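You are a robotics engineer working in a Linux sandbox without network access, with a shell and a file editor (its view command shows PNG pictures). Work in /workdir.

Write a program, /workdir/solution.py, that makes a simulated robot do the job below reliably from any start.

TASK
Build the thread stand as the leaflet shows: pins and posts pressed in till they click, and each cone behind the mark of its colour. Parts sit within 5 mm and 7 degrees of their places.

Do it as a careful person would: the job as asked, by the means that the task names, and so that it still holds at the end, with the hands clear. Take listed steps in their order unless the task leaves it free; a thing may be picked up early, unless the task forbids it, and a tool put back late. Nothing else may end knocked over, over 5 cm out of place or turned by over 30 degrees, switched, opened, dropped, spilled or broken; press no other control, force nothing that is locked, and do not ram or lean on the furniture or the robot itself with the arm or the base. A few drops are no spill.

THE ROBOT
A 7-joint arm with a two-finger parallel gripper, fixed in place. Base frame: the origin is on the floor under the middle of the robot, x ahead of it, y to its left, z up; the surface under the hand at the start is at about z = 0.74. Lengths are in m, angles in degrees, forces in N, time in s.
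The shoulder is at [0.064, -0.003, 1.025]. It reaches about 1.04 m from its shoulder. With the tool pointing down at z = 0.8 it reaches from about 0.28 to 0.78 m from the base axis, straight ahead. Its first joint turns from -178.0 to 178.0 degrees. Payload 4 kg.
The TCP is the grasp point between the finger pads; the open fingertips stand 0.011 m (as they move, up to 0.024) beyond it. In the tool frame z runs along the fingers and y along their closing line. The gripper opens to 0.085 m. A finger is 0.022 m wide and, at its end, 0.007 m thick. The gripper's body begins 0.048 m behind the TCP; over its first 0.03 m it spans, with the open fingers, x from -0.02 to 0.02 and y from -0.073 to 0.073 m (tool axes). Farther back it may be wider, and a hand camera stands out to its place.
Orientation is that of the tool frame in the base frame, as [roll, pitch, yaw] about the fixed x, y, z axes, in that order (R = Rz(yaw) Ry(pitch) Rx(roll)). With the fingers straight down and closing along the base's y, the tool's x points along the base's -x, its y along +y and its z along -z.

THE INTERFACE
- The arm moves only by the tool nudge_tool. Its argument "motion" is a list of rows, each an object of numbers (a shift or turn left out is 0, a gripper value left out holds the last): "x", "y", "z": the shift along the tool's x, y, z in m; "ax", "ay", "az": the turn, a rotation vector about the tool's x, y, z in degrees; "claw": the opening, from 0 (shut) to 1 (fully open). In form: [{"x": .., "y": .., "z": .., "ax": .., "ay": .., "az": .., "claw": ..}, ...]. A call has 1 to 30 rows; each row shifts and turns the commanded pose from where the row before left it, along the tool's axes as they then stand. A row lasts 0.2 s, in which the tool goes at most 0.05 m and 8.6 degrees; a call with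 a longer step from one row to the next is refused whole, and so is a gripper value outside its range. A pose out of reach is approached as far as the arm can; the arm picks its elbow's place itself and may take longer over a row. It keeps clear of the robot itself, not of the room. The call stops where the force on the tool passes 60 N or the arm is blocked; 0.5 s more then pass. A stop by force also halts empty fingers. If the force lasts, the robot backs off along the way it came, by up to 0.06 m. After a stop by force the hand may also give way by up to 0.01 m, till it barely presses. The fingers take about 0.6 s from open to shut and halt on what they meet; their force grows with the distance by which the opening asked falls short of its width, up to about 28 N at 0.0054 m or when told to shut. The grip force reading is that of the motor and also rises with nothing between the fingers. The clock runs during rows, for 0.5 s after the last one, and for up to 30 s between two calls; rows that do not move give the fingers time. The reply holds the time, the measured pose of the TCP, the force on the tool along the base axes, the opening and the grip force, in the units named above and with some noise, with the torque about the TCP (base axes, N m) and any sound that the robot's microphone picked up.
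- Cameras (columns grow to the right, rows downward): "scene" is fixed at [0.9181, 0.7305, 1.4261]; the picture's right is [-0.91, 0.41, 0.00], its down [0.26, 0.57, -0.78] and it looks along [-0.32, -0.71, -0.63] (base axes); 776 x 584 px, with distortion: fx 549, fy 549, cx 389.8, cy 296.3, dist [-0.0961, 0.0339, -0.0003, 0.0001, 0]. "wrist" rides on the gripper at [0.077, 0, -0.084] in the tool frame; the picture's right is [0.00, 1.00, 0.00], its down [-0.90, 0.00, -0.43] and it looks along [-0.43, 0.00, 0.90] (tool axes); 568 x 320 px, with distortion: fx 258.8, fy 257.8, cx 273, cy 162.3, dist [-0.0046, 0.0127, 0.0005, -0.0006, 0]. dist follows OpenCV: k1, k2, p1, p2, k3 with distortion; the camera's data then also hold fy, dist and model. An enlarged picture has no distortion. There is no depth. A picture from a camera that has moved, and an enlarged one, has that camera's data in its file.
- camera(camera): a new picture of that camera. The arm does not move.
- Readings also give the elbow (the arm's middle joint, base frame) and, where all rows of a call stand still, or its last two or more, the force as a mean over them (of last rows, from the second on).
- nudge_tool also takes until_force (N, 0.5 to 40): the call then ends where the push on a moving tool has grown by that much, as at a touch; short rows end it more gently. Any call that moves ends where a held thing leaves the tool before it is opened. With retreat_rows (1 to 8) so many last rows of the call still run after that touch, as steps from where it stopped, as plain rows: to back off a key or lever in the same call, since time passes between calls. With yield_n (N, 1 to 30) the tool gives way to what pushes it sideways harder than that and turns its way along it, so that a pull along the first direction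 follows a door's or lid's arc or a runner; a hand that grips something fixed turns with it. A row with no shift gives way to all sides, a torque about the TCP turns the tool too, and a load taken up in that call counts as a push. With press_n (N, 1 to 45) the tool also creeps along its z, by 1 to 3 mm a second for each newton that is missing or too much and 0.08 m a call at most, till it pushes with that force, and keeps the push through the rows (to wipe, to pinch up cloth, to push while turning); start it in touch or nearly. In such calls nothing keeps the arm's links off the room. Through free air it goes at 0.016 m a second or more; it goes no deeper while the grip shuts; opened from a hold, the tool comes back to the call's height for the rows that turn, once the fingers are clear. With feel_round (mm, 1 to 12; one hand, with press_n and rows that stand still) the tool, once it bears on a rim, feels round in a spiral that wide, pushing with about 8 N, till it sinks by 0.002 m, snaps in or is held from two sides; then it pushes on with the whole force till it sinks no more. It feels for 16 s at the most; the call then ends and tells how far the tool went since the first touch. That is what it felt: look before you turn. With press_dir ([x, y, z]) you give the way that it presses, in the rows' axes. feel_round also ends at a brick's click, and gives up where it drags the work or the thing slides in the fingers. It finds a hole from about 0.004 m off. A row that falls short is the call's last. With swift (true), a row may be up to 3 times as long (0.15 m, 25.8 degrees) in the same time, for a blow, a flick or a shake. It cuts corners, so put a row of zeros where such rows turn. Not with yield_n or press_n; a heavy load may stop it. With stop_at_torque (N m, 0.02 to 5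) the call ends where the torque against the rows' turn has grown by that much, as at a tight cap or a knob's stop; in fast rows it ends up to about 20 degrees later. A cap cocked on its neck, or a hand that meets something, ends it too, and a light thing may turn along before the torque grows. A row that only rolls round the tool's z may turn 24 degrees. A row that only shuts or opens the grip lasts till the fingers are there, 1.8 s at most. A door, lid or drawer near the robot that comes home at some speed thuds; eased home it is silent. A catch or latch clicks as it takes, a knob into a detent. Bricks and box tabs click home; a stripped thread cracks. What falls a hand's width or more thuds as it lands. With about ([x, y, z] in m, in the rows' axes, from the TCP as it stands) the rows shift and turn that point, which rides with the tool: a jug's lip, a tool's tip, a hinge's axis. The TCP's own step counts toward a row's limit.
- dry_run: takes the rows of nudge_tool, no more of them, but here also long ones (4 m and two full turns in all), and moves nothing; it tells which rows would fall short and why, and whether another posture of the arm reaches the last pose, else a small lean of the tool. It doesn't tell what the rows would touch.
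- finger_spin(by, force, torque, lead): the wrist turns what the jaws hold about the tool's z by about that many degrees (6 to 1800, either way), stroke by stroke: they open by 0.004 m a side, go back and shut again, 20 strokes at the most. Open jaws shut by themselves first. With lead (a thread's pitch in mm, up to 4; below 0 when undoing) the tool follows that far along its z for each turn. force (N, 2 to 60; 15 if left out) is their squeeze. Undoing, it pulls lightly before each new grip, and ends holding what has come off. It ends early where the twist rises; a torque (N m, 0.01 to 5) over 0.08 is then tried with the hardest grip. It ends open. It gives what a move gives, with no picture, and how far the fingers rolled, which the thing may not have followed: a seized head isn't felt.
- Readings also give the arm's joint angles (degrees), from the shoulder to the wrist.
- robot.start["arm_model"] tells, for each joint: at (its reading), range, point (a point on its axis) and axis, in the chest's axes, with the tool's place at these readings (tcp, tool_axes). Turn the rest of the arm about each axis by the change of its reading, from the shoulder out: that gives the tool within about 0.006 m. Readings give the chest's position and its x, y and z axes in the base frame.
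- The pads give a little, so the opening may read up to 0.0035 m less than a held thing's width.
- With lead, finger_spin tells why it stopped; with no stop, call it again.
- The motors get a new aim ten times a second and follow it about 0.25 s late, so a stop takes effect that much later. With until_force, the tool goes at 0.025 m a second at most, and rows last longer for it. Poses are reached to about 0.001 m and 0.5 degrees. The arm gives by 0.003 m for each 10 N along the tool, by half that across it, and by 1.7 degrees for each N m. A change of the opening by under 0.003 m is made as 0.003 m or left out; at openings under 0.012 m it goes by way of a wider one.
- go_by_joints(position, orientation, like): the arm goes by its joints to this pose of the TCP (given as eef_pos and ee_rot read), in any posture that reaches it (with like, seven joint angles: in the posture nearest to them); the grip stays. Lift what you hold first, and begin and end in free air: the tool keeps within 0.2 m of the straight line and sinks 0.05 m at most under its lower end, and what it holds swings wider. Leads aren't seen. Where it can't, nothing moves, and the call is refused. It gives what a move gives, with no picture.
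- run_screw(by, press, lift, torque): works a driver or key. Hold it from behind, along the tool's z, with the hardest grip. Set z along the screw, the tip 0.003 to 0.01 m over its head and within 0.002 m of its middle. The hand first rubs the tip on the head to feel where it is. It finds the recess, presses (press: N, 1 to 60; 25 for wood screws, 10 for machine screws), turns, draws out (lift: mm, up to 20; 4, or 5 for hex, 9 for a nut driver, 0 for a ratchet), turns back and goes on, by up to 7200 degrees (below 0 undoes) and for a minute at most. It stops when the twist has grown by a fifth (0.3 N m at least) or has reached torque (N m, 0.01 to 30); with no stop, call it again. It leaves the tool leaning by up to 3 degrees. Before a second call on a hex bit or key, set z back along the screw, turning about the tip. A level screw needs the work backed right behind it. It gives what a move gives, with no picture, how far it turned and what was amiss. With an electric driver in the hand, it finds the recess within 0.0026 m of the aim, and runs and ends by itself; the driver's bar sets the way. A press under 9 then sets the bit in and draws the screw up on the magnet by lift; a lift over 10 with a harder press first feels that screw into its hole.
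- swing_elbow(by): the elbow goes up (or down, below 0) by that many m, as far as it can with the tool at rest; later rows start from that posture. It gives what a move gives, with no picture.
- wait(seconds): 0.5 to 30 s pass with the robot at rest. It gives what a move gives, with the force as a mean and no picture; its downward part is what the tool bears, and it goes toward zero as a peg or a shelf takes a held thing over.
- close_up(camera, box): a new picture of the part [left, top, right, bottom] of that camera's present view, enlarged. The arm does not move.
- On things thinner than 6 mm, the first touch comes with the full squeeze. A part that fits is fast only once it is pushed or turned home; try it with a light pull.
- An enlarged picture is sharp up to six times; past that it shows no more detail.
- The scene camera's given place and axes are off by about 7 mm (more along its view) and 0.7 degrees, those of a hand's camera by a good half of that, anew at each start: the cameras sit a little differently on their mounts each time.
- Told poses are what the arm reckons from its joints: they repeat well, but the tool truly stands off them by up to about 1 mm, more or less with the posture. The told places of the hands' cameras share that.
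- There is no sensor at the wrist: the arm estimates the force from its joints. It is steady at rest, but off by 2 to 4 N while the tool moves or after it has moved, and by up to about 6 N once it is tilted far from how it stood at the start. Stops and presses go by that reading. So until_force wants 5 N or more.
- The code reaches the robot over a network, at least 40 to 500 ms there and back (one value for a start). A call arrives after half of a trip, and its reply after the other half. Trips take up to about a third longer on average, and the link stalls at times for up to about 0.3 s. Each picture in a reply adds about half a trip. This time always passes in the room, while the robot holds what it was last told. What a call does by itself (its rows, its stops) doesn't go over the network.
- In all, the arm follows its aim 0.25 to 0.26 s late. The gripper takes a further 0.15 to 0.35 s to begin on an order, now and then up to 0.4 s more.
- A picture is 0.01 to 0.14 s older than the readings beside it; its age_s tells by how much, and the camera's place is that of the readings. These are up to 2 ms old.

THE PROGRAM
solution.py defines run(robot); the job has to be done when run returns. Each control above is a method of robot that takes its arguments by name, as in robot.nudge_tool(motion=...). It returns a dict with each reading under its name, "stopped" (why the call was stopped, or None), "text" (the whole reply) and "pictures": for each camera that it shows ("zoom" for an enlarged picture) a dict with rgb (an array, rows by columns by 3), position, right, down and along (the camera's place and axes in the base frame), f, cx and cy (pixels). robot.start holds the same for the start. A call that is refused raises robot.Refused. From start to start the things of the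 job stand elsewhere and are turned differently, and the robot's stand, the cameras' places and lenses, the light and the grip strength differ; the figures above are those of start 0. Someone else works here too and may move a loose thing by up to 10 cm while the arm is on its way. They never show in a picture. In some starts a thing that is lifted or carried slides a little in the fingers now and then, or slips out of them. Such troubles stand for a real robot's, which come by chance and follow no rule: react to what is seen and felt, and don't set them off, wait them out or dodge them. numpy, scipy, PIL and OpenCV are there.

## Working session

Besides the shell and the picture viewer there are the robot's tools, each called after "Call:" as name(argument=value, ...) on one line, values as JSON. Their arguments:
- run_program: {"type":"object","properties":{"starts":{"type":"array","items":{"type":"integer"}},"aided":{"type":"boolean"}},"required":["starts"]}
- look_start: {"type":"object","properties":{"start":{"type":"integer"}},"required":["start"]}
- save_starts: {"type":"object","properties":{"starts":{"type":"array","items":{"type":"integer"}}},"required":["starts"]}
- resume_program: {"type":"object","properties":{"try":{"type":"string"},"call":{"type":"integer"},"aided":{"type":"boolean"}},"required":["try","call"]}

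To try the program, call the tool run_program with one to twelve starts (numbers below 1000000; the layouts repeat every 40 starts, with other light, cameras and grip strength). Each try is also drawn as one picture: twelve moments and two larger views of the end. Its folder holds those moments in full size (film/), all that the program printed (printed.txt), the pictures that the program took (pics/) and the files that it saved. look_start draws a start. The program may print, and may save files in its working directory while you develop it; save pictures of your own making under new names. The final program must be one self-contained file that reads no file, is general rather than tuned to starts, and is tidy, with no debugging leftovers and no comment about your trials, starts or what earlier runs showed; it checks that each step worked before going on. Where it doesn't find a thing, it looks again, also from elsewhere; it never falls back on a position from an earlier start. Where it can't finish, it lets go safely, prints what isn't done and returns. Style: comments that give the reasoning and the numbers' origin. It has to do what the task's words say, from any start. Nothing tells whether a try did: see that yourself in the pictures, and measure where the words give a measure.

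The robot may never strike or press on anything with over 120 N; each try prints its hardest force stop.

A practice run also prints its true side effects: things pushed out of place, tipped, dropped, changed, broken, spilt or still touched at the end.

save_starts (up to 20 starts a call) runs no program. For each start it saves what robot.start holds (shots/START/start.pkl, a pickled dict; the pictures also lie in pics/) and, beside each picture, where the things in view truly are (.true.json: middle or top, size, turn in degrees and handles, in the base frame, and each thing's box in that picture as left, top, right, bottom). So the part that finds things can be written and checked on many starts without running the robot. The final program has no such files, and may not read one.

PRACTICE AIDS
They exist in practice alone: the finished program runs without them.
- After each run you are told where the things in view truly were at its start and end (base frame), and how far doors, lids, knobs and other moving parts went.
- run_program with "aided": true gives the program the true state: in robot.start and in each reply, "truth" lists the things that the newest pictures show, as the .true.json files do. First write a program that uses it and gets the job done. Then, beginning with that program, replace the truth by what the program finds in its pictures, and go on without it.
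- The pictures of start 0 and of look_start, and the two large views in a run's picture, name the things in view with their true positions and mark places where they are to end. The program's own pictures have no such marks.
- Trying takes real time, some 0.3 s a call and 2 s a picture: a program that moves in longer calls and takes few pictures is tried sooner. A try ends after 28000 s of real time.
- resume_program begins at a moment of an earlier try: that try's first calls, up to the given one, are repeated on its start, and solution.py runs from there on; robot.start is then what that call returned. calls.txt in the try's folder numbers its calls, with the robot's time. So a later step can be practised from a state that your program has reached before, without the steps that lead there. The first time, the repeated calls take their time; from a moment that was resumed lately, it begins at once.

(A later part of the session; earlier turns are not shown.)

```bash
cd /workdir/my; sed -n 1,340p p4.py
```

```text
# ---------------------------------------------------------------- the job

# How each part is held: the height over its foot and the depth behind the fingertips at which its axis
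# crosses the pads, and the hand's tilts, best first. Saucers and holders need 30 degrees, so that their
# pin passes between the gripper's body and the camera; holders are taken by their straight lower end.
GRIPS = {PIN: (0.100, 0.024, (15, 28, 40)),
         POST: (0.202, 0.024, (20, 32, 8)),
         SAUCER: (0.010, 0.010, (30, 40)),
         HOLDER: (0.022, 0.014, (30, 42)),
         GUIDE: (0.004, 0.008, (15, 25)),
         **{cone: (0.085, 0.014, (25, 12, 38)) for cone in CONES.values()}}
# Fallen parts are taken near their middles. Held at 45 degrees, they can be stood up in one quarter turn.
FALLEN_GRIPS = {PIN: (0.068, 0.085, 0.05, 0.1), POST: (0.12, 0.15, 0.09, 0.18), SAUCER: (0.005,), HOLDER: (0.017,),
                **{cone: (0.072,) for cone in CONES.values()}}
OTHER_TILTS = (-45, -37, -53, 45, 55, 15, 0, -90, 90, -70, 70, -110, 110, -135, 135)
MOST_LEAN = 56                  # beyond this the gripper's body meets the table
REGRASP = 0.1                   # the cost of a grasp for each time that the part has to be put down again
WIDTHS = {PIN: 0.008, POST: 0.010, SAUCER: 0.054, HOLDER: 0.035, GUIDE: 0.022,
          **{cone: 0.043 for cone in CONES.values()}}
# The height of each part's foot on the stand, and the height at which it first meets its hole or rod.
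PIN_TOP, POST_TOP = ROD_FOOT + PIN.height, ROD_FOOT + POST.height
SEATS = {PIN: (ROD_FOOT, DECK), POST: (ROD_FOOT, DECK), SAUCER: (DECK, PIN_TOP),
         HOLDER: (DECK + SAUCER.height, PIN_TOP), GUIDE: (ROD_FOOT + 0.215, POST_TOP),
         **{cone: (DECK + SAUCER.height, PIN_TOP) for cone in CONES.values()}}
GUIDE_REST = BOARD + 0.008      # the guide comes on two blocks

HOVER = 0.06                    # over a grasp: the fingertips are then clear of the part's top
STATIONS = [(0.55, 0.0), (0.55, 0.28), (0.55, -0.28)]       # their views cover what the arm can reach
FARTHER_STATIONS = [(0.63, 0.18), (0.63, -0.18), (0.48, 0.42), (0.48, -0.42)]
SURVEY_HEIGHT = 1.14
EXAMINE_HEIGHT = 1.06           # the fingertips are then over the posts and the leaflet
SURVEY_BOX = (95, 0, 473, 213)  # the part of the view that the open fingers leave free
WORK_X = 0.69                   # with the base here, the arm reaches over the posts with its wrist upright
ENTERED = 0.004                 # deeper than a rim lets a part go; a rod meets its catch at 6.5 mm
PECKS = [0 * X] + [turn(a * UP) @ X * r for r, turns in ((0.002, range(0, 360, 90)), (0.004, range(0, 360, 45)))
                   for a in turns]          # the chamfers catch from 1.8 mm off


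def opening(shape, lying=False):
    """Wide enough for errors and, round a standing rod, for the camera to see it between the fingers."""
    return max(WIDTHS[shape] + 0.014, 0 if lying else 0.04)


def fingertips(place, axes, shape):
    """The corners of both fingertips, from just open to shut on the shape."""
    ys = WIDTHS[shape] / 2 + np.array([0, 0.007, 0.014])
    return place + np.array(list(itertools.product((-0.011, 0.011), [*ys, *-ys], [fingertip(WIDTHS[shape])]))) @ axes.T


def upright(axis):
    """The least turn that stands this axis up."""
    normal = np.cross(axis, UP)
    return turn(unit(normal) * np.degrees(np.arctan2(length(normal), axis[2])))


class Builder:
    def __init__(self, robot):
        self.arm = Arm(robot)
        self.base = self.leaflet = self.marks = self.to_do = None
        self.loose = []         # what stands about on the table
        self.built = []         # (shape, hole) of what is on the stand
        self.held = None        # the part in the hand, in the tool frame
        self.origin = None      # the tool's pose when it took that part
        self.views = {}         # for each station, its picture before the building began
        self.failed = []        # tool poses at which a grasp has failed

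    # ---- keeping clear

    def seat(self, shape, y):
        """The part as it belongs on the stand; its floor is the top of what is stacked around it."""
        foot = self.base.point([HOLE_ROW, y, SEATS[shape][0] - TABLE])
        around = [SEATS[s][0] + s.height for s, at in self.built if at == y and s not in (shape, GUIDE)]
        floor = max(around + [DECK]) if shape in RODS else 0
        return Thing(shape, foot, self.base.axes, floor)

    def stand(self):
        return [self.seat(*part) for part in self.built]

    def gaps(self, poses, balls, ignore=None):
        """How near the balls, carried through the poses, come to each thing around and to the table."""
        balls = np.vstack([np.c_[place + balls[:, :3] @ axes.T, balls[:, 3]] for place, axes in poses]
                          + [self.arm.forearm_balls(*pose) for pose in poses])
        places, radii = balls[:, :3], balls[:, 3]
        things = [t for t in self.loose + self.stand() + [self.base, self.leaflet] if t not in (None, ignore)]
        ground = np.where(radii < 0.0075, TABLE, BOARD)     # only fingers and parts go down beside the boards
        return np.array([(t.distance(places) - radii).min() for t in things] + [(places[:, 2] - radii - ground).min()])

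    def travel(self, place, axes, width=None):
        """Up, over and down, as low as is clear. Nothing overhangs here, so rising is always safe."""
        arm = self.arm
        place, start = np.array(place, float), (arm.place, arm.axes)
        balls = np.vstack([hand_balls(arm.width), hand_balls(width or arm.width)])
        if self.held:
            part = self.held.balls()
            balls = np.vstack([balls, part, part - [*(arm.axes[2] * 0.015), 0]])     # it may slide down a little
        half = (yaw_of(axes) - yaw_of(arm.axes)) / 2        # the wrist rolls through the front, never the back
        _, halfway = between((place, turn(half * UP) @ arm.axes), (place, turn(-half * UP) @ axes), [0.5])[0]
        for margin, inwards in itertools.product((0.018, 0.01, 0.003), (0, 0.06, 0.12)):
            for z in np.arange(min(start[0][2], place[2]), 1.25, 0.015):
                up = np.r_[start[0][:2], max(z, start[0][2])], start[1]
                over = np.r_[place[:2], max(z, place[2])], axes
                middle = (up[0] + over[0]) / 2 - inwards * X, halfway
                way = [up, middle, over] if inwards or abs(half) > 60 else [up, over]
                poses = [p for a, b in zip(way, way[1:])
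                         for p in between(a, b, np.linspace(0, 1, steps_for(a, b, 0.015, 5) + 1))]
                if min(arm.spare_reach(*pose) for pose in poses) < 0.003:
                    break
                if self.gaps(poses, balls).min() > margin:
                    for pose in way + [(place, axes)]:
                        if pose is over or steps_for(arm.aim, pose, 0.002, 1) > 1:
                            arm.move(*pose, width=None if pose is up else width)
                    return
        raise Trouble('there is no clear way')

    def best_pose(self, options, widths, rise, ignore=None, wanted=lambda place, axes: True):
        """Of (place, axes, cost), the best one, counting as costs also what it lacks of 12 mm of room from each
        thing on its way down by `rise`, and a tenth of what it lacks of 40 mm of reach. None if none will do."""
        balls = np.vstack([hand_balls(w) for w in widths])
        best = None
        for place, axes, cost in sorted(options, key=lambda option: option[2]):
            spare = self.arm.spare_reach(place + (rise + 0.02) * UP, axes)
            cost += 0.1 * max(0.04 - spare, 0)
            if spare < 0.008 or not self.arm.joints_allow(place, axes) or best and cost >= best[2]:
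                continue
            gaps = self.gaps([(place + z * UP, axes) for z in np.linspace(0, rise, int(rise / 0.015) + 2)], balls, ignore)
            cost += np.maximum(0.012 - gaps[:-1], 0).sum()
            if gaps.min() > 0.001 and not (best and cost >= best[2]) and wanted(place, axes):
                best = place, axes, cost
        return best

    # ---- finding things

    def view_from(self, station):
        self.travel([*station, SURVEY_HEIGHT], hand(0, 25), None if self.held else OPEN)      # looks straight down
        return self.arm.picture(SURVEY_BOX)

    def hide_parts(self, picture):
        """Marks what the parts on the stand and in the hand hide of the base."""
        return picture.hide_behind(self.stand() + ([self.carried()] if self.held else []))

    def find_base(self):
        for station in STATIONS + FARTHER_STATIONS:
            picture = self.view_from(station)
            if self.base is None:
                self.arm.white = self.arm.white * white_of(picture)
                picture = self.arm.picture(SURVEY_BOX)
            base = find_bar(self.hide_parts(picture), BASE, 'white', TABLE)
            if base is None:
                continue
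            turned = Thing(BASE, base.foot, base.axes @ turn(180 * UP))
            if self.base is None and not read_marks(picture, base) and not read_marks(picture, turned):
                continue
            if not read_marks(picture, base) if self.base is None else base.axes[:, 0] @ self.base.axes[:, 0] < 0:
                base = turned
            self.base, _ = fit(base, [picture], on_level(base, 0.002))
            return picture
        raise Trouble('the base was not found')

    def calibrate(self, first):
        """Looks at the base from near and far and from both sides; the side views pass over the posts."""
        pictures = [first]
        for yaw, tilt, offset in ((0, 25, (-0.05, 0, 0.14)), (0, 10, (-0.08, 0, 0.24)),
                                  (55, 35, (-0.04, -0.04, 0.28)), (-55, 35, (-0.04, 0.04, 0.28))):
            self.travel(self.base.foot + offset, hand(yaw, tilt))
            pictures.append(self.arm.close_up(self.base.point(BASE.sides[:, :3]), 0.01))
        mount = find_mount(pictures, self.base)
        if mount is None:
            raise Trouble('the holes of the base were not seen well enough to calibrate the camera')
        self.arm.mount = mount
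        self.base, _ = fit(self.base, pictures, on_level(self.base, 0.003))
        self.marks = read_marks(pictures[1], self.base) or read_marks(first, self.base)

    def check_base(self):
        """Follows the base if it has shifted a little; tells whether it is still about there."""
        base, share = fit(self.base, [self.hide_parts(self.arm.picture())], on_level(self.base, 0.002))
        if share > 0.55:
            self.base = base
        return share > 0.55

    def measure_rod(self, shape, foot, picture):
        """A rod in the socket or hole at `foot`, in which it can lean by 5 degrees."""
        rod = Thing(shape, foot, floor=foot[2] + SOCKET.height)
        pivot = foot + 0.011 * UP
        return fit(rod, [picture], [rod.swing(X, 2, pivot), rod.swing(Y, 2, pivot)] + on_level(rod, 0.0003))

    def survey(self, station):
        """Renews what is known about the things that stand in view of the station; gives its picture."""
        picture = self.view_from(station)
        self.loose = [t for t in self.loose if t.shape in RODS + (SOCKET,) or t.lean > 3
                      or not picture.shows(np.vstack([t.point(t.shape.spine), t.top]), 25).all()]
        guide = None if self.count(GUIDE) else find_bar(picture, GUIDE, 'teal', GUIDE_REST)
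        self.loose += [guide] if guide else []
        for shape in LOOKS:
            others = [t for t in self.loose if t.shape not in RODS] + self.stand() + [self.base]
            found = find_standing(picture, shape, others)
            if shape is not SOCKET:
                self.loose += found
            else:
                empty = [s for s in self.loose if s.shape is SOCKET and picture.shows(s.top)
                         and not any(r.shape in RODS and length(r.foot - s.foot) < 0.01 for r in self.loose)]
                for socket in found + empty:
                    if self.count(PIN) < len(PIN_HOLES) or self.count(POST) < len(POST_HOLES):
                        self.examine_socket(socket)
        return picture

    def examine_socket(self, socket):
        """Makes sure that this is a socket, and sees what stands in it."""
        picture = self.arm.close_up([socket.foot, socket.foot + PIN.height * UP], 0.025)
        self.loose = [t for t in self.loose if t is not socket]
        socket, share = fit(socket, [picture], on_level(socket, 0.003))
        if share > 0.55:
            rod, share = max((self.measure_rod(shape, socket.foot, picture) for shape in RODS), key=lambda r: r[1])
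            self.loose += [socket, rod] if share > 0.55 else [socket]

    def count(self, shape):
        return sum(t.shape is shape for t in self.loose) + sum(s is shape for s, _ in self.built)

    def examine(self, guesses):
        """Looks at a spot from above and from both sides; gives the part that is there, in any pose, or None."""
        arm, spot, axes = self.arm, guesses[0].middle, hand(0, 25)
        pictures = []
        for offset in ((-0.04, 0), (-0.15, 0.17), (-0.15, -0.17)):
            place = np.array([max(spot[0] + offset[0], 0.46), spot[1] + offset[1], EXAMINE_HEIGHT])
            while arm.spare_reach(place, axes) < 0.03:
                place[:2] *= 0.98
            self.travel(place, axes, OPEN)
            picture = arm.close_up(np.vstack([g.balls()[:, :3] for g in guesses]), 0.025)
            pictures.append(picture.hide_behind(self.loose + self.stand()))
            if len(pictures) == 1:
                guesses = sorted(((measure_fallen(g, pictures)[1], k, g) for k, g in enumerate(guesses)), reverse=True)
                guesses = [g for share, _, g in guesses[:4] if share > 0.4]
                if not guesses:
                    return None
        part, share = max((measure_fallen(guess, pictures) for guess in guesses), key=lambda result: result[1])
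        known = any(t.shape is part.shape and length(t.middle - part.middle) < 0.015 for t in self.loose + self.stand())
        return part if share > 0.55 and part.lowest > TABLE - 0.006 and not known else None

    def look_for(self, shape):
        """Searches for a part that is missing, first from the nearest station; gives it, or None."""
        known = [t.foot for t in self.loose if t.shape is shape]
        for station in sorted(STATIONS, key=lambda s: length(s - self.arm.place[:2])) + FARTHER_STATIONS:
            picture = self.survey(station)
            fresh = [t for t in self.loose if t.shape is shape and all(length(t.foot - k) > 0.006 for k in known)]
            if fresh and shape in RODS:
                return fresh[0]
            self.loose = [t for t in self.loose if t not in fresh]
            fallen = (find_fallen(picture, self.views[station], shape, self.loose + self.stand())
                      if station in self.views else [])
            for guesses in itertools.chain([[t] for t in fresh], fallen):
                part = self.examine(guesses)
                if part:
                    self.loose.append(part)
                    return part
        return None

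    def choose(self, shape):
        """The part to take next: one that has gone astray, as it may lie in the way, else the handiest."""
        parts = [t for t in self.loose if t.shape is shape]
        stray = self.look_for(shape) if len(parts) < sum(s is shape for s, _ in self.to_do) else None
        if stray and self.plan_grasp(stray):
            return stray
        plans = [(self.plan_grasp(t), t) for t in self.loose if t.shape is shape]
        if not any(plan for plan, _ in plans):
            raise Trouble('the hand cannot get at one' if plans else 'none was found')
        return min((p for p in plans if p[0]), key=lambda p: p[0][2])[1]

    # ---- the base

    def draw_base_near(self):
        """Hooks the open fingers over the base's far side and slides it to where the arm can build on it."""
        arm = self.arm

        def hook(x, y, height):
            # As upright as the arm reaches, since leaning fingers climb onto the base.
            tilt = max(np.degrees(np.arcsin((x - arm.shoulder[0] - arm.arm_length + 0.035) / arm.hand_length)), -2)
            axes = hand(0, tilt)
            return np.array([x, y, TABLE + height + 0.011 * (abs(axes[2, 0]) - axes[2, 2])]), axes

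        for _ in range(3):
            self.travel(self.base.foot + [-0.05, 0, 0.16], hand(0, 25), OPEN)
            if not self.check_base():
                self.find_base()
            x, y, _ = self.base.foot
            if x < WORK_X + 0.012:
                return
            side = BASE.size[0] / 2
            self.travel(*hook(x + side + 0.02, y, 0.045), OPEN)
            if not arm.move(*hook(x + side + 0.02, y, 0.003), step=0.015, touch=8):
                for goal in np.linspace(x + side + 0.008, WORK_X + side, 4):
                    arm.move(*hook(goal, y, 0.003 if goal > x + side else 0.0), step=0.008, loaded=True)
                arm.move(arm.place + 0.008 * X, step=0.01, loaded=True)
                self.base.foot[0] = arm.place[0] - side - 0.019
            arm.move(arm.place + 0.05 * UP, loaded=True)
        raise Trouble('the base did not come within reach')

    # ---- taking a part

    def grasps(self, part):
        """Tool poses that hold the part, each with how unhandy it is."""
        shape, axis = part.shape, part.axes[:, 2]
        height, depth, handy = GRIPS[shape]
        tilts, frames = handy + OTHER_TILTS, [part.axes @ turn(a * UP) for a in range(0, 360, 15)]
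        points = [height * UP]
        if shape is GUIDE:
            tilts, frames = handy + (0, 35), [part.axes @ turn(a * UP) for a in (90, -90)]
            points = [[0, y, height] for y in (0, 0.025, -0.025, 0.05, -0.05)]
        elif part.lean > 45:
            tilts, depth, points = OTHER_TILTS, 0.014, [h * UP for h in FALLEN_GRIPS[shape]]
        if part.lying:
            frames = [np.c_[np.cross(side, axis), side, axis] for side in np.outer((1, -1), unit(np.cross(UP, axis)))]
        support = BOARD if part.lowest > BOARD - 0.005 else TABLE
        for (rank, tilt), (k, point), frame in itertools.product(enumerate(tilts), enumerate(part.point(points)), frames):
            axes = frame @ hand(0, tilt)
            if axes[2, 2] > -np.cos(np.radians(MOST_LEAN)):
                continue
            place = point - (fingertip(WIDTHS[shape]) - depth) * axes[:, 2]
            tips = fingertips(place, axes, shape)
            ground = np.where(self.base.distance(tips * [1, 1, 0] + (DECK - 0.005) * UP) < 0.002, DECK, support)
            lift = max((ground + 0.0012 - tips[:, 2]).max(), 0)     # fingertips that touch a board would drag it
            if tips[:, 2].min() + lift > point[2] - min(depth - 0.006, 0.15 * WIDTHS[shape]):
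                continue                                            # the pads would hardly reach its widest part
            place = place + lift * UP
            # Rods go in at any tilt at which they can be stood up; the other parts only at their own.
            regrasps = 2 if abs(tilt) > MOST_LEAN else int(shape not in RODS + (GUIDE,) and tilt not in handy)
            failures = sum(length(place - p) < 0.012 and length(turn_vector(axes.T @ a)) < 20 for p, a in self.failed)
            yield place, axes, (REGRASP * regrasps + 0.003 * rank + 0.002 * k + 0.01 * failures
                                + 0.00003 * abs(wrapped(yaw_of(axes) - bearing(place))))

    def plan_grasp(self, part):
        widths = opening(part.shape, part.lying), WIDTHS[part.shape]
        return self.best_pose(self.grasps(part), widths, HOVER, ignore=part)

    def measure_loose(self, part):
        """The part as a close look shows it; None if it isn't there."""
        if part.shape in RODS and not part.lying:
            picture = self.arm.close_up([part.foot + SOCKET.height * UP, part.top], 0.014)
            socket = Thing(SOCKET, part.foot)
            socket, share = fit(socket, [picture], on_level(socket, 0.002))
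```

```bash
cd /workdir/my; sed -n 340,700p p4.py
```

```text
            socket, share = fit(socket, [picture], on_level(socket, 0.002))
            seen, share = self.measure_rod(part.shape, (socket if share > 0.45 else part).foot, picture)
            return seen if share > 0.55 else None
        picture = self.arm.close_up(part.balls()[:, :3], 0.015)
        freedoms = on_level(part, 0.004) + [part.shift(UP, 0.003), part.swing(X, 0.3), part.swing(Y, 0.3)]
        seen, share = fit(part, [picture], freedoms, swept=3 if part.lying else 2)
        return seen if share > (0.5 if part.lying else 0.6) else None

    def approach(self, part):
        """Hovers over the part till two close looks agree on it; gives it as seen and the grasp for it."""
        grasp = self.plan_grasp(part)
        for look in range(5):
            if grasp is None:
                raise Trouble('the hand cannot get at it')
            place, axes, _ = grasp
            self.travel(place + HOVER * UP, axes, opening(part.shape, part.lying))
            seen = self.measure_loose(part)
            self.loose.remove(part)
            if seen is None:
                raise Trouble('it is no longer where it was')
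            self.loose.append(seen)
            shift, part = length(seen.middle - part.middle), seen
            grasp = min(self.grasps(part), default=None,
                        key=lambda g: length(g[0] - place) + 0.002 * length(turn_vector(g[1].T @ axes)))
            if shift > 0.004 or grasp is None or length(grasp[0] - place) > 0.008:
                grasp = self.plan_grasp(part)       # it may now be near something else
            elif look:
                return part, grasp
        raise Trouble('it keeps moving')

    def take(self, part):
        """Takes the part up; tells whether it can go on the stand in this grip."""
        arm, shape = self.arm, part.shape
        part, (place, axes, cost) = self.approach(part)
        self.loose.remove(part)
        self.failed.append((place, axes))
        fallen = part.lean > 6
        # What is under a fallen part isn't known, so there the fingertips go down till they feel it.
        if arm.move(place - 0.005 * fallen * UP, axes, step=0.007, touch=7):
            if arm.place[2] > place[2] + (0.009 if fallen else 0.004):
                raise Trouble('the fingers met something on the way down')
            arm.move(arm.place + (0.001 + fingertip(WIDTHS[shape]) - fingertip(arm.width)) * UP, loaded=True)
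        arm.grip(0)
        if abs(arm.width - WIDTHS[shape]) > 0.0035:
            raise Trouble('the fingers did not close on it')
        self.failed.pop()
        arm.holding, self.origin = arm.width, (arm.place, arm.axes)
        # The pads centre the part between them and square it to themselves.
        middle, axes = arm.axes.T @ (part.middle - arm.place), arm.axes.T @ part.axes
        square = (Rotation.align_vectors(axes[:, [2]].T * [1, 0, 1], axes[:, [2]].T)[0]).as_matrix()
        self.held = centred(shape, middle * [1, 0, 1], square @ axes)
        arm.move(arm.place + 0.035 * (UP if fallen else part.axes[:, 2]), step=0.01, loaded=True)
        if fallen:
            self.measure_held()
        return cost < REGRASP

    def put_down(self):
        """Sets the held part on the table beside the base, so that it can be taken in a better grip: upright
        if this grip allows that, else on its side. Gives it as it is left."""
        arm, held = self.arm, self.held
        upright_tilt = np.degrees(np.arctan2(held.axes[0, 2], -held.axes[2, 2]))
        standing = abs(upright_tilt) < MOST_LEAN + 2 and held.shape not in RODS
        tilt = upright_tilt if standing else min(wrapped(upright_tilt + np.array([90, -90])), key=abs)

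        def left(place, axes):
            return Thing(held.shape, place + axes @ held.foot, axes @ held.axes)

        def handy(place, axes):
            part = left(place, axes)
            clear = all((t.distance(part.balls()[:, :3]) > 0.015).all()
                        for t in self.loose + self.stand() + [self.base, self.leaflet])
            grasp = clear and self.plan_grasp(part)
            return grasp and grasp[2] < REGRASP * (1 if standing or held.shape in RODS else 2)

        options = []
        for x, y, yaw in itertools.product((-0.09, -0.11, 0.09), (0, 0.05, -0.05, 0.1, -0.1), range(-135, 136, 15)):
            axes = hand(yaw, tilt)
            part = left(0 * UP, axes)
            place = self.base.point([x, y, -part.lowest]) - part.middle * [1, 1, 0]
            options.append((place + 0.003 * UP, axes, 0.02 * abs(y) + 0.00002 * abs(yaw)))
        best = self.best_pose(options, (opening(held.shape, not standing), WIDTHS[held.shape]), HOVER, wanted=handy)
        if best is None:
            raise Trouble('there is no room to put it down')
        place, axes, _ = best
        self.travel(place + 0.04 * UP, axes)
        self.measure_held()
        if standing:
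            place, axes = self.pose_for(left(place, axes).foot, axes)
        arm.move(place - 0.02 * UP, axes, step=0.007, touch=5)
        part = self.carried()
        self.let_go()
        part.foot[2] += TABLE - part.lowest
        self.loose.append(part)
        return part

    def fetch(self, shape):
        """Takes up a part of this shape in a grip in which it can go on the stand."""
        part = self.choose(shape)
        for _ in range(4):
            if self.take(part):
                return
            part = self.put_down()
        raise Trouble('it could not be turned the right way up')

    def carried(self):
        arm = self.arm
        return Thing(self.held.shape, arm.place + arm.axes @ self.held.foot, arm.axes @ self.held.axes)

    def measure_held(self):
        """Sees how the part sits in the fingers now. Dark parts show poorly there, so a slide must be clear."""
        arm, part = self.arm, self.carried()
        picture = arm.close_up(part.balls()[:, :3], 0.012)
        across = arm.axes[:, 1]
        ahead = np.cross(across, UP)
        play = [part.shift(ahead, 0.0007), part.shift(across, 0.0007), part.swing(across, 0.5, arm.place),
                part.swing(ahead, 0.1, arm.place), part.swing(UP, 0.5 if part.shape is GUIDE else 0.01)]
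        stayed, share = fit(part, [picture], [part.shift(UP, 0.0007)] + play, swept=3)
        slid = part.moved(part.shift(UP, -0.01))
        slid, slid_share = fit(slid, [picture], [part.shift(UP, 0.006)] + play, swept=3)
        part, share = (slid, slid_share) if slid_share > share + 0.07 else (stayed, share)
        if share < 0.55:        # a push or a knock may have turned it between the pads
            twisted = self.carried()
            twisted, twisted_share = fit(twisted, [picture], [twisted.swing(across, 5, arm.place),
                                                              twisted.shift(UP, 0.007)] + play, swept=3)
            part, share = (twisted, twisted_share) if twisted_share > share + 0.1 else (part, share)
        if share > 0.45:
            self.held = Thing(part.shape, arm.axes.T @ (part.foot - arm.place), arm.axes.T @ part.axes)

    # ---- putting it on the stand

    def pose_for(self, foot, axes, heading=None):
        """The tool pose nearest to `axes` that has the held part upright on `foot`, and its y along `heading`."""
        axes = upright(axes @ self.held.axes[:, 2]) @ axes
        if heading is not None:
            axes = turn(((bearing(heading) - bearing(axes @ self.held.axes[:, 1]) + 90) % 180 - 90) * UP) @ axes
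        return foot - axes @ self.held.foot, axes

    def plan_release(self, y):
        """The tool's axes in which the hand has most room to lower the part on its seat and to open."""
        shape = self.held.shape
        foot, axes = self.seat(shape, y).foot, self.arm.axes
        heading = self.base.axes[:, 1] if shape is GUIDE else None
        level = upright(axes @ self.held.axes[:, 2]) @ axes
        level = turn(-bearing(level[:, 0]) * UP) @ level
        yaws = (-90, 90) if shape is GUIDE else range(-130, 131, 10)
        options = [(*self.pose_for(foot, turn(yaw * UP) @ level, heading), 0.00006 * abs(yaw) + 1e-6 * yaw)
                   for yaw in yaws]
        rise = SEATS[shape][1] - SEATS[shape][0] + 0.02
        best = self.best_pose(options, (opening(shape), WIDTHS[shape]), rise)
        if best is None:
            raise Trouble('the hand has no room at its place')
        return best[1]

    def sight(self, y, axes, aside):
        """Holds the part beside and over what it goes in or on, and measures the middle of that."""
        arm, shape = self.arm, self.held.shape
        for again in (False, True):
            middle = self.base.point([HOLE_ROW, y, SEATS[shape][1] - TABLE])
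            self.travel(*self.pose_for(middle + aside + 0.035 * UP, axes))
            base_seen = shape is not GUIDE and self.check_base()        # the guide hides the base
            if shape in RODS:
                nominal = self.base.point([HOLE_ROW, y, BASE.height])
                seen = find_hole(arm.close_up(nominal, 0.014), self.base, y)
            else:
                # A cone is wide inside, so it is the holder that centres it. Rods lean even when clicked in.
                target = self.seat({SAUCER: PIN, HOLDER: PIN, GUIDE: POST}.get(shape, HOLDER), y)
                leans = [target.swing(X, 0.8), target.swing(Y, 0.8)] if target.shape in RODS else []
                nominal = target.top
                target, share = fit(target, [arm.close_up(nominal, 0.014)], leans + on_level(target, 0.0007))
                seen = target.top if share > 0.5 else None
            if seen is not None or base_seen or again:
                return np.r_[(nominal if seen is None else seen)[:2], middle[2]]
            self.find_base()

    def line_up(self, y):
        """Measures the held part and its seat; gives the tool's place where they meet, at home, and its axes."""
        shape, axes = self.held.shape, self.plan_release(y)
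        outward, heading = unit(axes[:, 0] * [1, 1, 0]), None
        if shape is GUIDE:
            aside = -0.04 * outward - 0.035 * unit(self.base.foot * [1, 1, 0])
            ends = [self.sight(at, axes, aside) for at in POST_HOLES]
            middle, heading = np.mean(ends, 0), ends[0] - ends[1]
        else:
            middle = self.sight(y, axes, -(shape.r.max() + 0.014) * outward)
        self.measure_held()
        meeting, axes = self.pose_for(middle, axes, heading)
        home = meeting + (self.seat(shape, y).foot - middle) * (1 if shape in (SAUCER, HOLDER) else UP)
        return meeting, home, axes

    def insert(self, y):
        """Lowers the held part on its seat by touch; if it lands on a rim, it feels round for the way in."""
        arm, shape = self.arm, self.held.shape
        meeting, home, axes = self.line_up(y)
        depth = meeting[2] - home[2]
        arm.move(meeting + 0.03 * UP, axes)
        for peck in PECKS:
            arm.settle(meeting + peck + 0.006 * UP, axes)
            for _ in range(2):      # the force estimate drifts, so a stop on the way down gets a second go
                arm.move(home + peck - 0.008 * UP, step=0.007, touch=6)
                sunk = meeting[2] - arm.place[2]
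                if shape in RODS or not ENTERED < sunk < depth - 0.007:
                    break
            if sunk > ENTERED or arm.clicked:
                break
            arm.move([*arm.place[:2], meeting[2] + 0.006], step=0.007, loaded=True)
        else:
            raise Trouble('it does not find its way in')
        if shape in RODS:
            self.press(home[2])
        elif sunk < depth - 0.007:
            raise Trouble('it sticks on the way down')

    def press(self, home):
        """Pushes the rod in steps of about 3 N till it clicks, against the arm's drift under the load.

        If the hand sinks 5 mm below the height `home` with no click, the rod is sliding in the fingers.
        """
        arm = self.arm
        start = arm.place
        while not arm.clicked and arm.force[2] < 45 and arm.place[2] > home - 0.005 and arm.aim[0][2] > home - 0.045:
            drift = (arm.place - start) * [1, 1, 0]
            arm.move(arm.aim[0] - 0.8 * drift - 0.0025 * UP, step=0.005, loaded=True)
        arm.move([*start[:2], arm.place[2]], step=0.01, loaded=True)
        if not arm.clicked:
            raise Trouble('it does not click')

    def let_go(self):
        """Opens and rises straight up till the fingers are clear of the part and of its pin."""
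        arm, part = self.arm, self.carried()
        self.held = None
        arm.grip(opening(part.shape, part.lying))
        arm.move([*arm.place[:2], max(part.top[2], SEATS[part.shape][1]) + 0.04], step=0.02, loaded=True)

    def is_seated(self, shape, y):
        """Looks whether the part is on its seat, to within 6 mm."""
        part = self.seat(shape, y)
        above = np.r_[part.foot[:2], max(part.top[2], SEATS[shape][1]) + (0.09 if shape is GUIDE else 0.05)]
        self.travel(above - 0.01 * X, hand(0, 25), opening(shape))
        picture = self.arm.close_up(part.balls()[:, :3], 0.01)
        sway = [part.swing(X, 1.2), part.swing(Y, 1.2)] if shape in RODS else on_level(part, 0.001)
        freedoms = [part.shift(UP, 0.004)] + sway + (on_level(part, 0.0004) if shape in RODS else [])
        seen, share = fit(part, [picture], freedoms, swept=3)
        return share > 0.5 and length(seen.foot - part.foot) < 0.006 and seen.lean < 7

    def take_stock(self, shape, y):
        """After a mishap: tells whether the part has ended on its seat."""
        arm = self.arm
        if length((arm.place - self.seat(shape, y).foot)[:2]) < 0.06 and self.is_seated(shape, y):
            if shape not in RODS or arm.clicked:
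                return True
            self.loose.append(self.seat(shape, y))      # not clicked in, so it is taken up again
        return False

    def install(self, shape, y):
        """Puts one part on the stand, starting afresh from whatever a mishap has left."""
        arm = self.arm
        arm.clicked = False
        for attempt in range(8):
            try:
                if self.held is None:
                    if attempt and self.take_stock(shape, y):
                        return
                    self.fetch(shape)
                self.insert(y)
                self.let_go()
                if self.is_seated(shape, y):
                    return
                raise Trouble('it is not on its seat')
            except Trouble as trouble:
                print(f'{shape.name}: {trouble}')
                self.back_off(shape)
                if isinstance(trouble, Stuck) and self.held is None:
                    arm.unfold()
        raise Trouble(f'the {shape.name} could not be put in place')

    def back_off(self, shape):
        """Rises out of whatever the hand was at; empty fingers open first."""
        arm = self.arm
        try:
            if not arm.holding:
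                self.held = None
                arm.grip(max(opening(shape), arm.width))
            arm.move([*arm.place[:2], arm.place[2] + 0.04], step=0.02, loaded=True)
        except Trouble:
            self.held = None

    def give_up(self):
        """Puts a held part back where it came from and takes the hand clear."""
        arm = self.arm
        if self.held:
            place, axes = self.origin
            self.travel(place + 0.05 * UP, axes)
            arm.move(place - 0.003 * UP, step=0.007, touch=6)
            self.let_go()
        arm.move([*arm.place[:2], SURVEY_HEIGHT], loaded=True)

    def steps(self):
        """The leaflet's steps in their order. The far post goes first, so that none is carried over another."""
        return ([(shape, y) for shape in (PIN, SAUCER, HOLDER) for y in PIN_HOLES]
                + [(CONES[self.marks[y]], y) for y in PIN_HOLES[::-1]]
                + [(POST, y) for y in POST_HOLES] + [(GUIDE, 0.0)])

    def build(self):
        self.arm.unfold()
        first = self.find_base()
        self.leaflet = find_leaflet(self.arm.picture(), self.base)
        self.calibrate(first)
        for station in STATIONS[::-1][:2]:
            self.survey(station)
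        self.draw_base_near()
        self.views = {station: self.view_from(station) for station in (STATIONS[2], *STATIONS[:2])}
        self.to_do = self.steps()
        while self.to_do:
            self.install(*self.to_do[0])
            self.built.append(self.to_do.pop(0))
        self.travel([*STATIONS[0], SURVEY_HEIGHT], hand(0, 25))


def run(robot):
    builder = Builder(robot)
    try:
        builder.build()
        print('The thread stand is built.')
    except Trouble as trouble:
        left = 'everything' if builder.to_do is None else ', '.join(shape.name for shape, _ in builder.to_do)
        print(f'Stopped, because {trouble}. Not in place: {left or "nothing"}.')
        try:
            builder.give_up()
        except Trouble as trouble:
            print(f'The hand stays where it is, because {trouble}.')
```

```bash
cd /workdir/my; cat dev.py xp2.py; cat lg.sh lg2.sh; cat sub.py; cat rp.py d5.py d6.py; ls ../; ls ../runs 2>/dev/null | tail -5
```

```text
# ======== DEV ONLY ========
import pickle, time, traceback, os, sys
np.set_printoptions(precision=4, suppress=True, linewidth=200)
_L = open('log.txt', 'w'); _S = dict(n=0, truth=[], t=0, pic=0, calls=0)
def _log(*a): print('%5.0f c%d' % (_S['t'], _S['calls']), *a, file=_L, flush=True)
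_SH = {'spool pin': PIN, 'tall post': POST, 'felted saucer': SAUCER, 'cone holder': HOLDER, 'thread guide': GUIDE, 'thread stand base': BASE, **{c + ' overlocker cone': s for c, s in CONES.items()}}
class _Spy:
    def __init__(s, r): s.r = r; s.start = r.start; s.Refused = r.Refused
    def __getattr__(s, k):
        def f(**a):
            due = _S.get('drop')
            if due is not None and k == 'nudge_tool' and not a.get('until_force') and _S['t'] + 0.2 * len(a['motion']) > due:
                n = max(int((due - _S['t']) / 0.2), 0); _S['drop'] = None; w = min((_S['b'].arm.width + 0.008) / OPEN, 1)
                rows = a['motion'][:n] + [dict(r, claw=w) for r in a['motion'][n:n + 3]]
                s.r.nudge_tool(motion=rows); o = dict(s.r.nudge_tool(motion=[{'claw': 0}]), stopped='INJECTED: the held thing left the tool'); _S['calls'] += 1
            else: o = getattr(s.r, k)(**a)
            _S['calls'] += 1
            _S['t'] = o.get('t', _S['t']); _S['truth'] = o.get('truth', _S['truth'])
            _S['j'] = o.get('joint angles', _S.get('j'))
            for th in o.get('truth', []):
                key = th['name']; c = np.array(th['centre']); old = _S.setdefault('pos', {}).setdefault(key, [])
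                if not any(length(c - q) < 0.008 for q in old):
                    old.append(c); b = _S.get('b')
                    if _S['calls'] > 25 and (key != 'thread stand base' or _S['calls'] > 37) and not (b and b.held and b.held.shape is _SH.get(key)) and key in _SH: _log('   ~moved', key, c, 'tilt', th['tilt'], 'tcp', b.arm.place if b else '')
            h = [l for l in o['text'].split('\n') if l.startswith('heard')]
            if (o.get('stopped') or h) and 'eef_pos' in o: _log('   .', 'touch' if 'changed by as much' in (o['stopped'] or '') else (o['stopped'] or '')[:90], h or '', o['eef_pos'], 'F', o['contact_force'], 'w', o['width'])
            return o
        return f
def _err(t):
    c = t.point(t.shape.height / 2 * UP)
    T = [k for k in _S['truth'] if _SH.get(k['name']) is t.shape]
    if not T: return ''
    k = min(T, key=lambda k: length(c - k['centre']))
    return 'err %s tilt %s' % (((c - k['centre']) * 1e3).round(1), k['tilt'])
_fit = fit
def fit(thing, pictures, freedoms, swept=2):
    t, q = _fit(thing, pictures, freedoms, swept); who = sys._getframe(1).f_code.co_name
    if who not in ('find_mount', 'measure_fallen') and sys._getframe(2).f_code.co_name not in ('find_mount', '<dictcomp>'):
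        _S['n'] += 1
        _log(' f%d' % _S['n'], who, t.shape.name, 'q %.2f' % q, t.foot, 'd', ((t.top - thing.top) * 1e3).round(1), 'lean %.1f' % t.lean, _err(t))
        p = pictures[-1]; im = np.ascontiguousarray(np.clip(p.rgb, 0, 255).astype(np.uint8)[:, :, ::-1])
        for u in p.outline(t)[1]: cv2.circle(im, tuple(int(v * 16) for v in u), 10, (255, 0, 255), -1, cv2.LINE_AA, 4)
        os.makedirs('f', exist_ok=True); cv2.imwrite('f/%d.jpg' % _S['n'], im)
        pickle.dump((thing.shape.name, thing.foot, thing.axes, thing.floor, np.array(freedoms), swept, [(p.data, p.mount_, p.white_, p.blockers) for p in pictures[-1:]], _S['truth'], who), open('f/%d.pkl' % _S['n'], 'wb'))
    return t, q
_pi = Picture.__init__
def _pinit(s, data, mount=np.zeros(6), white=np.ones(3)): _pi(s, data, mount, white); s.data, s.mount_, s.white_ = data, mount, white
Picture.__init__ = _pinit
def _wrap(name, show=lambda b, r: ''):
    f = getattr(Builder, name)
    def g(b, *a, **k):
        t0 = time.process_time(); _S['b'] = b
        try: r = f(b, *a, **k)
        except Trouble as e:
            if not getattr(e, 'seen', 0): _log('!!', name, e, b.arm.place, _S['j']); e.seen = 1
            raise
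        _log(name, *[getattr(x, 'name', x) for x in a if not callable(x) and not isinstance(x, (Picture, Thing))][:2], show(b, r), 'cpu %.1f' % (time.process_time() - t0)); return r
    setattr(Builder, name, g)
_wrap('install', lambda b, r: _S['j']); _wrap('calibrate', lambda b, r: (b.arm.mount, b.marks, b.leaflet.foot)); _wrap('draw_base_near', lambda b, r: b.base.foot)
_wrap('survey', lambda b, r: ' '.join('%s(%.0f,%.0f)' % (t.shape.name[:3], *t.foot[:2] * 1e3) for t in b.loose))
_wrap('take', lambda b, r: '%s yaw %.0f t0 %.0f w %.4f %s' % (r, yaw_of(b.arm.axes), np.degrees(np.arctan2(b.held.axes[0, 2], -b.held.axes[2, 2])), b.arm.width, _S['j'])); _wrap('put_down', lambda b, r: (r.middle, round(r.lean), round(yaw_of(b.arm.axes)), _S['j'])); _wrap('look_for', lambda b, r: r and r.middle)
_ex = Builder.examine; _mf = measure_fallen
def measure_fallen(g, pictures):
    t, q = _mf(g, pictures); _S['ex'].append((q, t, pictures)); return t, q
def _examine(b, guesses):
    _S['ex'] = []; r = _ex(b, guesses); pictures = _S['ex'][-1][2]; _S['n'] += 1
    q, t, _ = max(_S['ex'][len(guesses):] or _S['ex'], key=lambda e: e[0])
    _log(' e%d' % _S['n'], 'examine', t.shape.name, bool(r), ' '.join('%.2f' % e[0] for e in _S['ex'][len(guesses):] or _S['ex']), len(pictures), t.middle, 'lean %.0f' % t.lean, _err(t))
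    pickle.dump((t.shape.name, [(g.foot, g.axes) for g in guesses], [(p.data, p.mount_, p.white_, p.blockers) for p in pictures], _S['truth']), open('f/e%d.pkl' % _S['n'], 'wb'))
    return r
Builder.examine = _examine
_wrap('insert', lambda b, r: 'yaw %.0f %s' % (bearing(b.arm.axes[:, 0]), _err(b.carried())))
_grip = Arm.grip; _DROPS = {}; _RNG = np.random.default_rng()
def _g(arm, width):
    _grip(arm, width); b = _S.get('b'); _S['drop'] = None
    if width == 0 and b and b.to_do:
        name = b.to_do[0][0].name.split()[-1]; c = _S.setdefault('cnt', {}); c[name] = c.get(name, 0) + 1
        if c[name] in _DROPS.get(name, ()): _S['drop'] = _S['t'] + _RNG.uniform(1.0, 7.0)
Arm.grip = _g
_run = run
def run(robot):
    try: _run(_Spy(robot))
    except Exception: traceback.print_exc(file=_L); _L.flush(); print(traceback.format_exc()[-500:])

_DROPS.update(pin=(2, 5), saucer=(2, 4), holder=(2, 4), cone=(1, 3), post=(1,), guide=(1,))
_inst = Builder.install
def _install(b, shape, y):
    try: _inst(b, shape, y)
    except Trouble as e:
        _log('XX', shape.name, e)
        if shape is PIN or b.held: raise
Builder.install = _install
# summary of logs: lg.sh RUNNO
for d in /workdir/runs/$1_*; do echo "== $(basename $d) $(tail -1 $d/printed.txt | cut -c1-80) | $(tail -1 $d/log.txt | cut -c1-12)"; grep -a '!!\|~moved\|Traceback\|Error\|left the\|thud' $d/log.txt | cut -c1-170 | head -${2:-12}; done
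# recovery view of a log: lg2.sh RUNDIR [from] [count]
grep -a 'INJECTED\|left the\| examine \|!!\|put_down\|XX\|Error\| take .*\(False\|t0 -\)\|look_for' /workdir/runs/$1*/log.txt | sed 's/INJECTED: the held thing left the tool/DROP/; s/cpu.*//; s/  */ /g' | cut -c1-${4:-135} | tail -n +${2:-1} | head -${3:-40}
def sub(f, *pairs):
    s=open(f).read()
    for a,b in pairs:
        assert s.count(a)==1,(f,s.count(a),a)
        s=s.replace(a,b)
    open(f,'w').write(s)
def span(f, a, b, new):
    s=open(f).read(); i=s.index(a); j=s.index(b,i) if b else len(s)
    open(f,'w').write(s[:i]+new+s[j:])
from final import *
import json,glob,pickle,os
from PIL import Image
from dd import draw,tile
np.set_printoptions(precision=4,suppress=True,linewidth=180)
SH={s.name:s for s in (PIN,POST,SAUCER,HOLDER,GUIDE,BASE,SOCKET,*CONES.values())}
def data(f):
    d=json.load(open(f[:-4]+'.json')); d['rgb']=np.array(Image.open(f).convert('RGB')); return d
def fitin(run,n):
    name,foot,axes,floor,fr,sw,pics,truth,who=pickle.load(open(f'/workdir/runs/{run}/f/{n}.pkl','rb'))
    p=Picture(*pics[0][:3]); p.blockers=pics[0][3]
    return Thing(SH.get(name,PIN),foot,axes,floor),p,fr,sw,truth
def exin(run,n):
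    name,gs,pics,truth=pickle.load(open(glob.glob(f'/workdir/runs/{run}*/f/e{n}.pkl')[0],'rb')); P=[]
    for d in pics:
        p=Picture(*d[:3]); p.blockers=d[3]; P.append(p)
    return [Thing(SH[name],*g) for g in gs],P,truth
from rp import *
import sys
ims=[]
for r,n in [a.split(':') for a in sys.argv[1:]]:
    G,P,tr=exin(r,n); t,q=max((measure_fallen(g,P) for g in G),key=lambda r:r[1]); print(n,q,t.middle,t.lean)
    ims+=([draw(p,[t]) for p in P]+[0*draw(P[0],[])]*2)[:3]
tile(ims,3,'a.png',w=1400)
from rp import *
from dr import NM
import sys,re
# refit all logged examinations
for run in sys.argv[1:]:
  for d in sorted(glob.glob(f'/workdir/runs/{run}*')):
    seen=set(); out=[]
    for n in sorted(int(f.split('/e')[-1][:-4]) for f in glob.glob(d+'/f/e*.pkl')):
        G,P,tr=exin(os.path.basename(d),n); key=(G[0].shape.name,*np.round(G[0].middle[:2]/.012))
        if key in seen: continue
        seen.add(key)
        R=sorted((measure_fallen(g,P) for g in G),key=lambda r:-r[1]); t,q=R[0]
        T=[k for k in tr if NM.get(k['name']) is t.shape]
        k=min(T,key=lambda k:length(t.middle-k['centre'])) if T else None
        e=(t.middle-k['centre'])*1e3 if k else np.full(3,999)
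        q2=next((r[1] for r in R if r[0].axes[:,2]@t.axes[:,2]<.9),0)
        out.append('%d %s/%d %.2f'%(n,t.shape.name[:3],len(P),q)+('(%.2f) *e%.0f,%.0f,%.0f l%.0f/%d'%(q2,*e,t.lean,k['tilt']) if length(e[:2])<30 else ''))
    print(os.path.basename(d),'; '.join(out))
my
pics
runs
shots
solution.py
start0
020_start134
020_start135
021_start136
021_start137
021_start138
```

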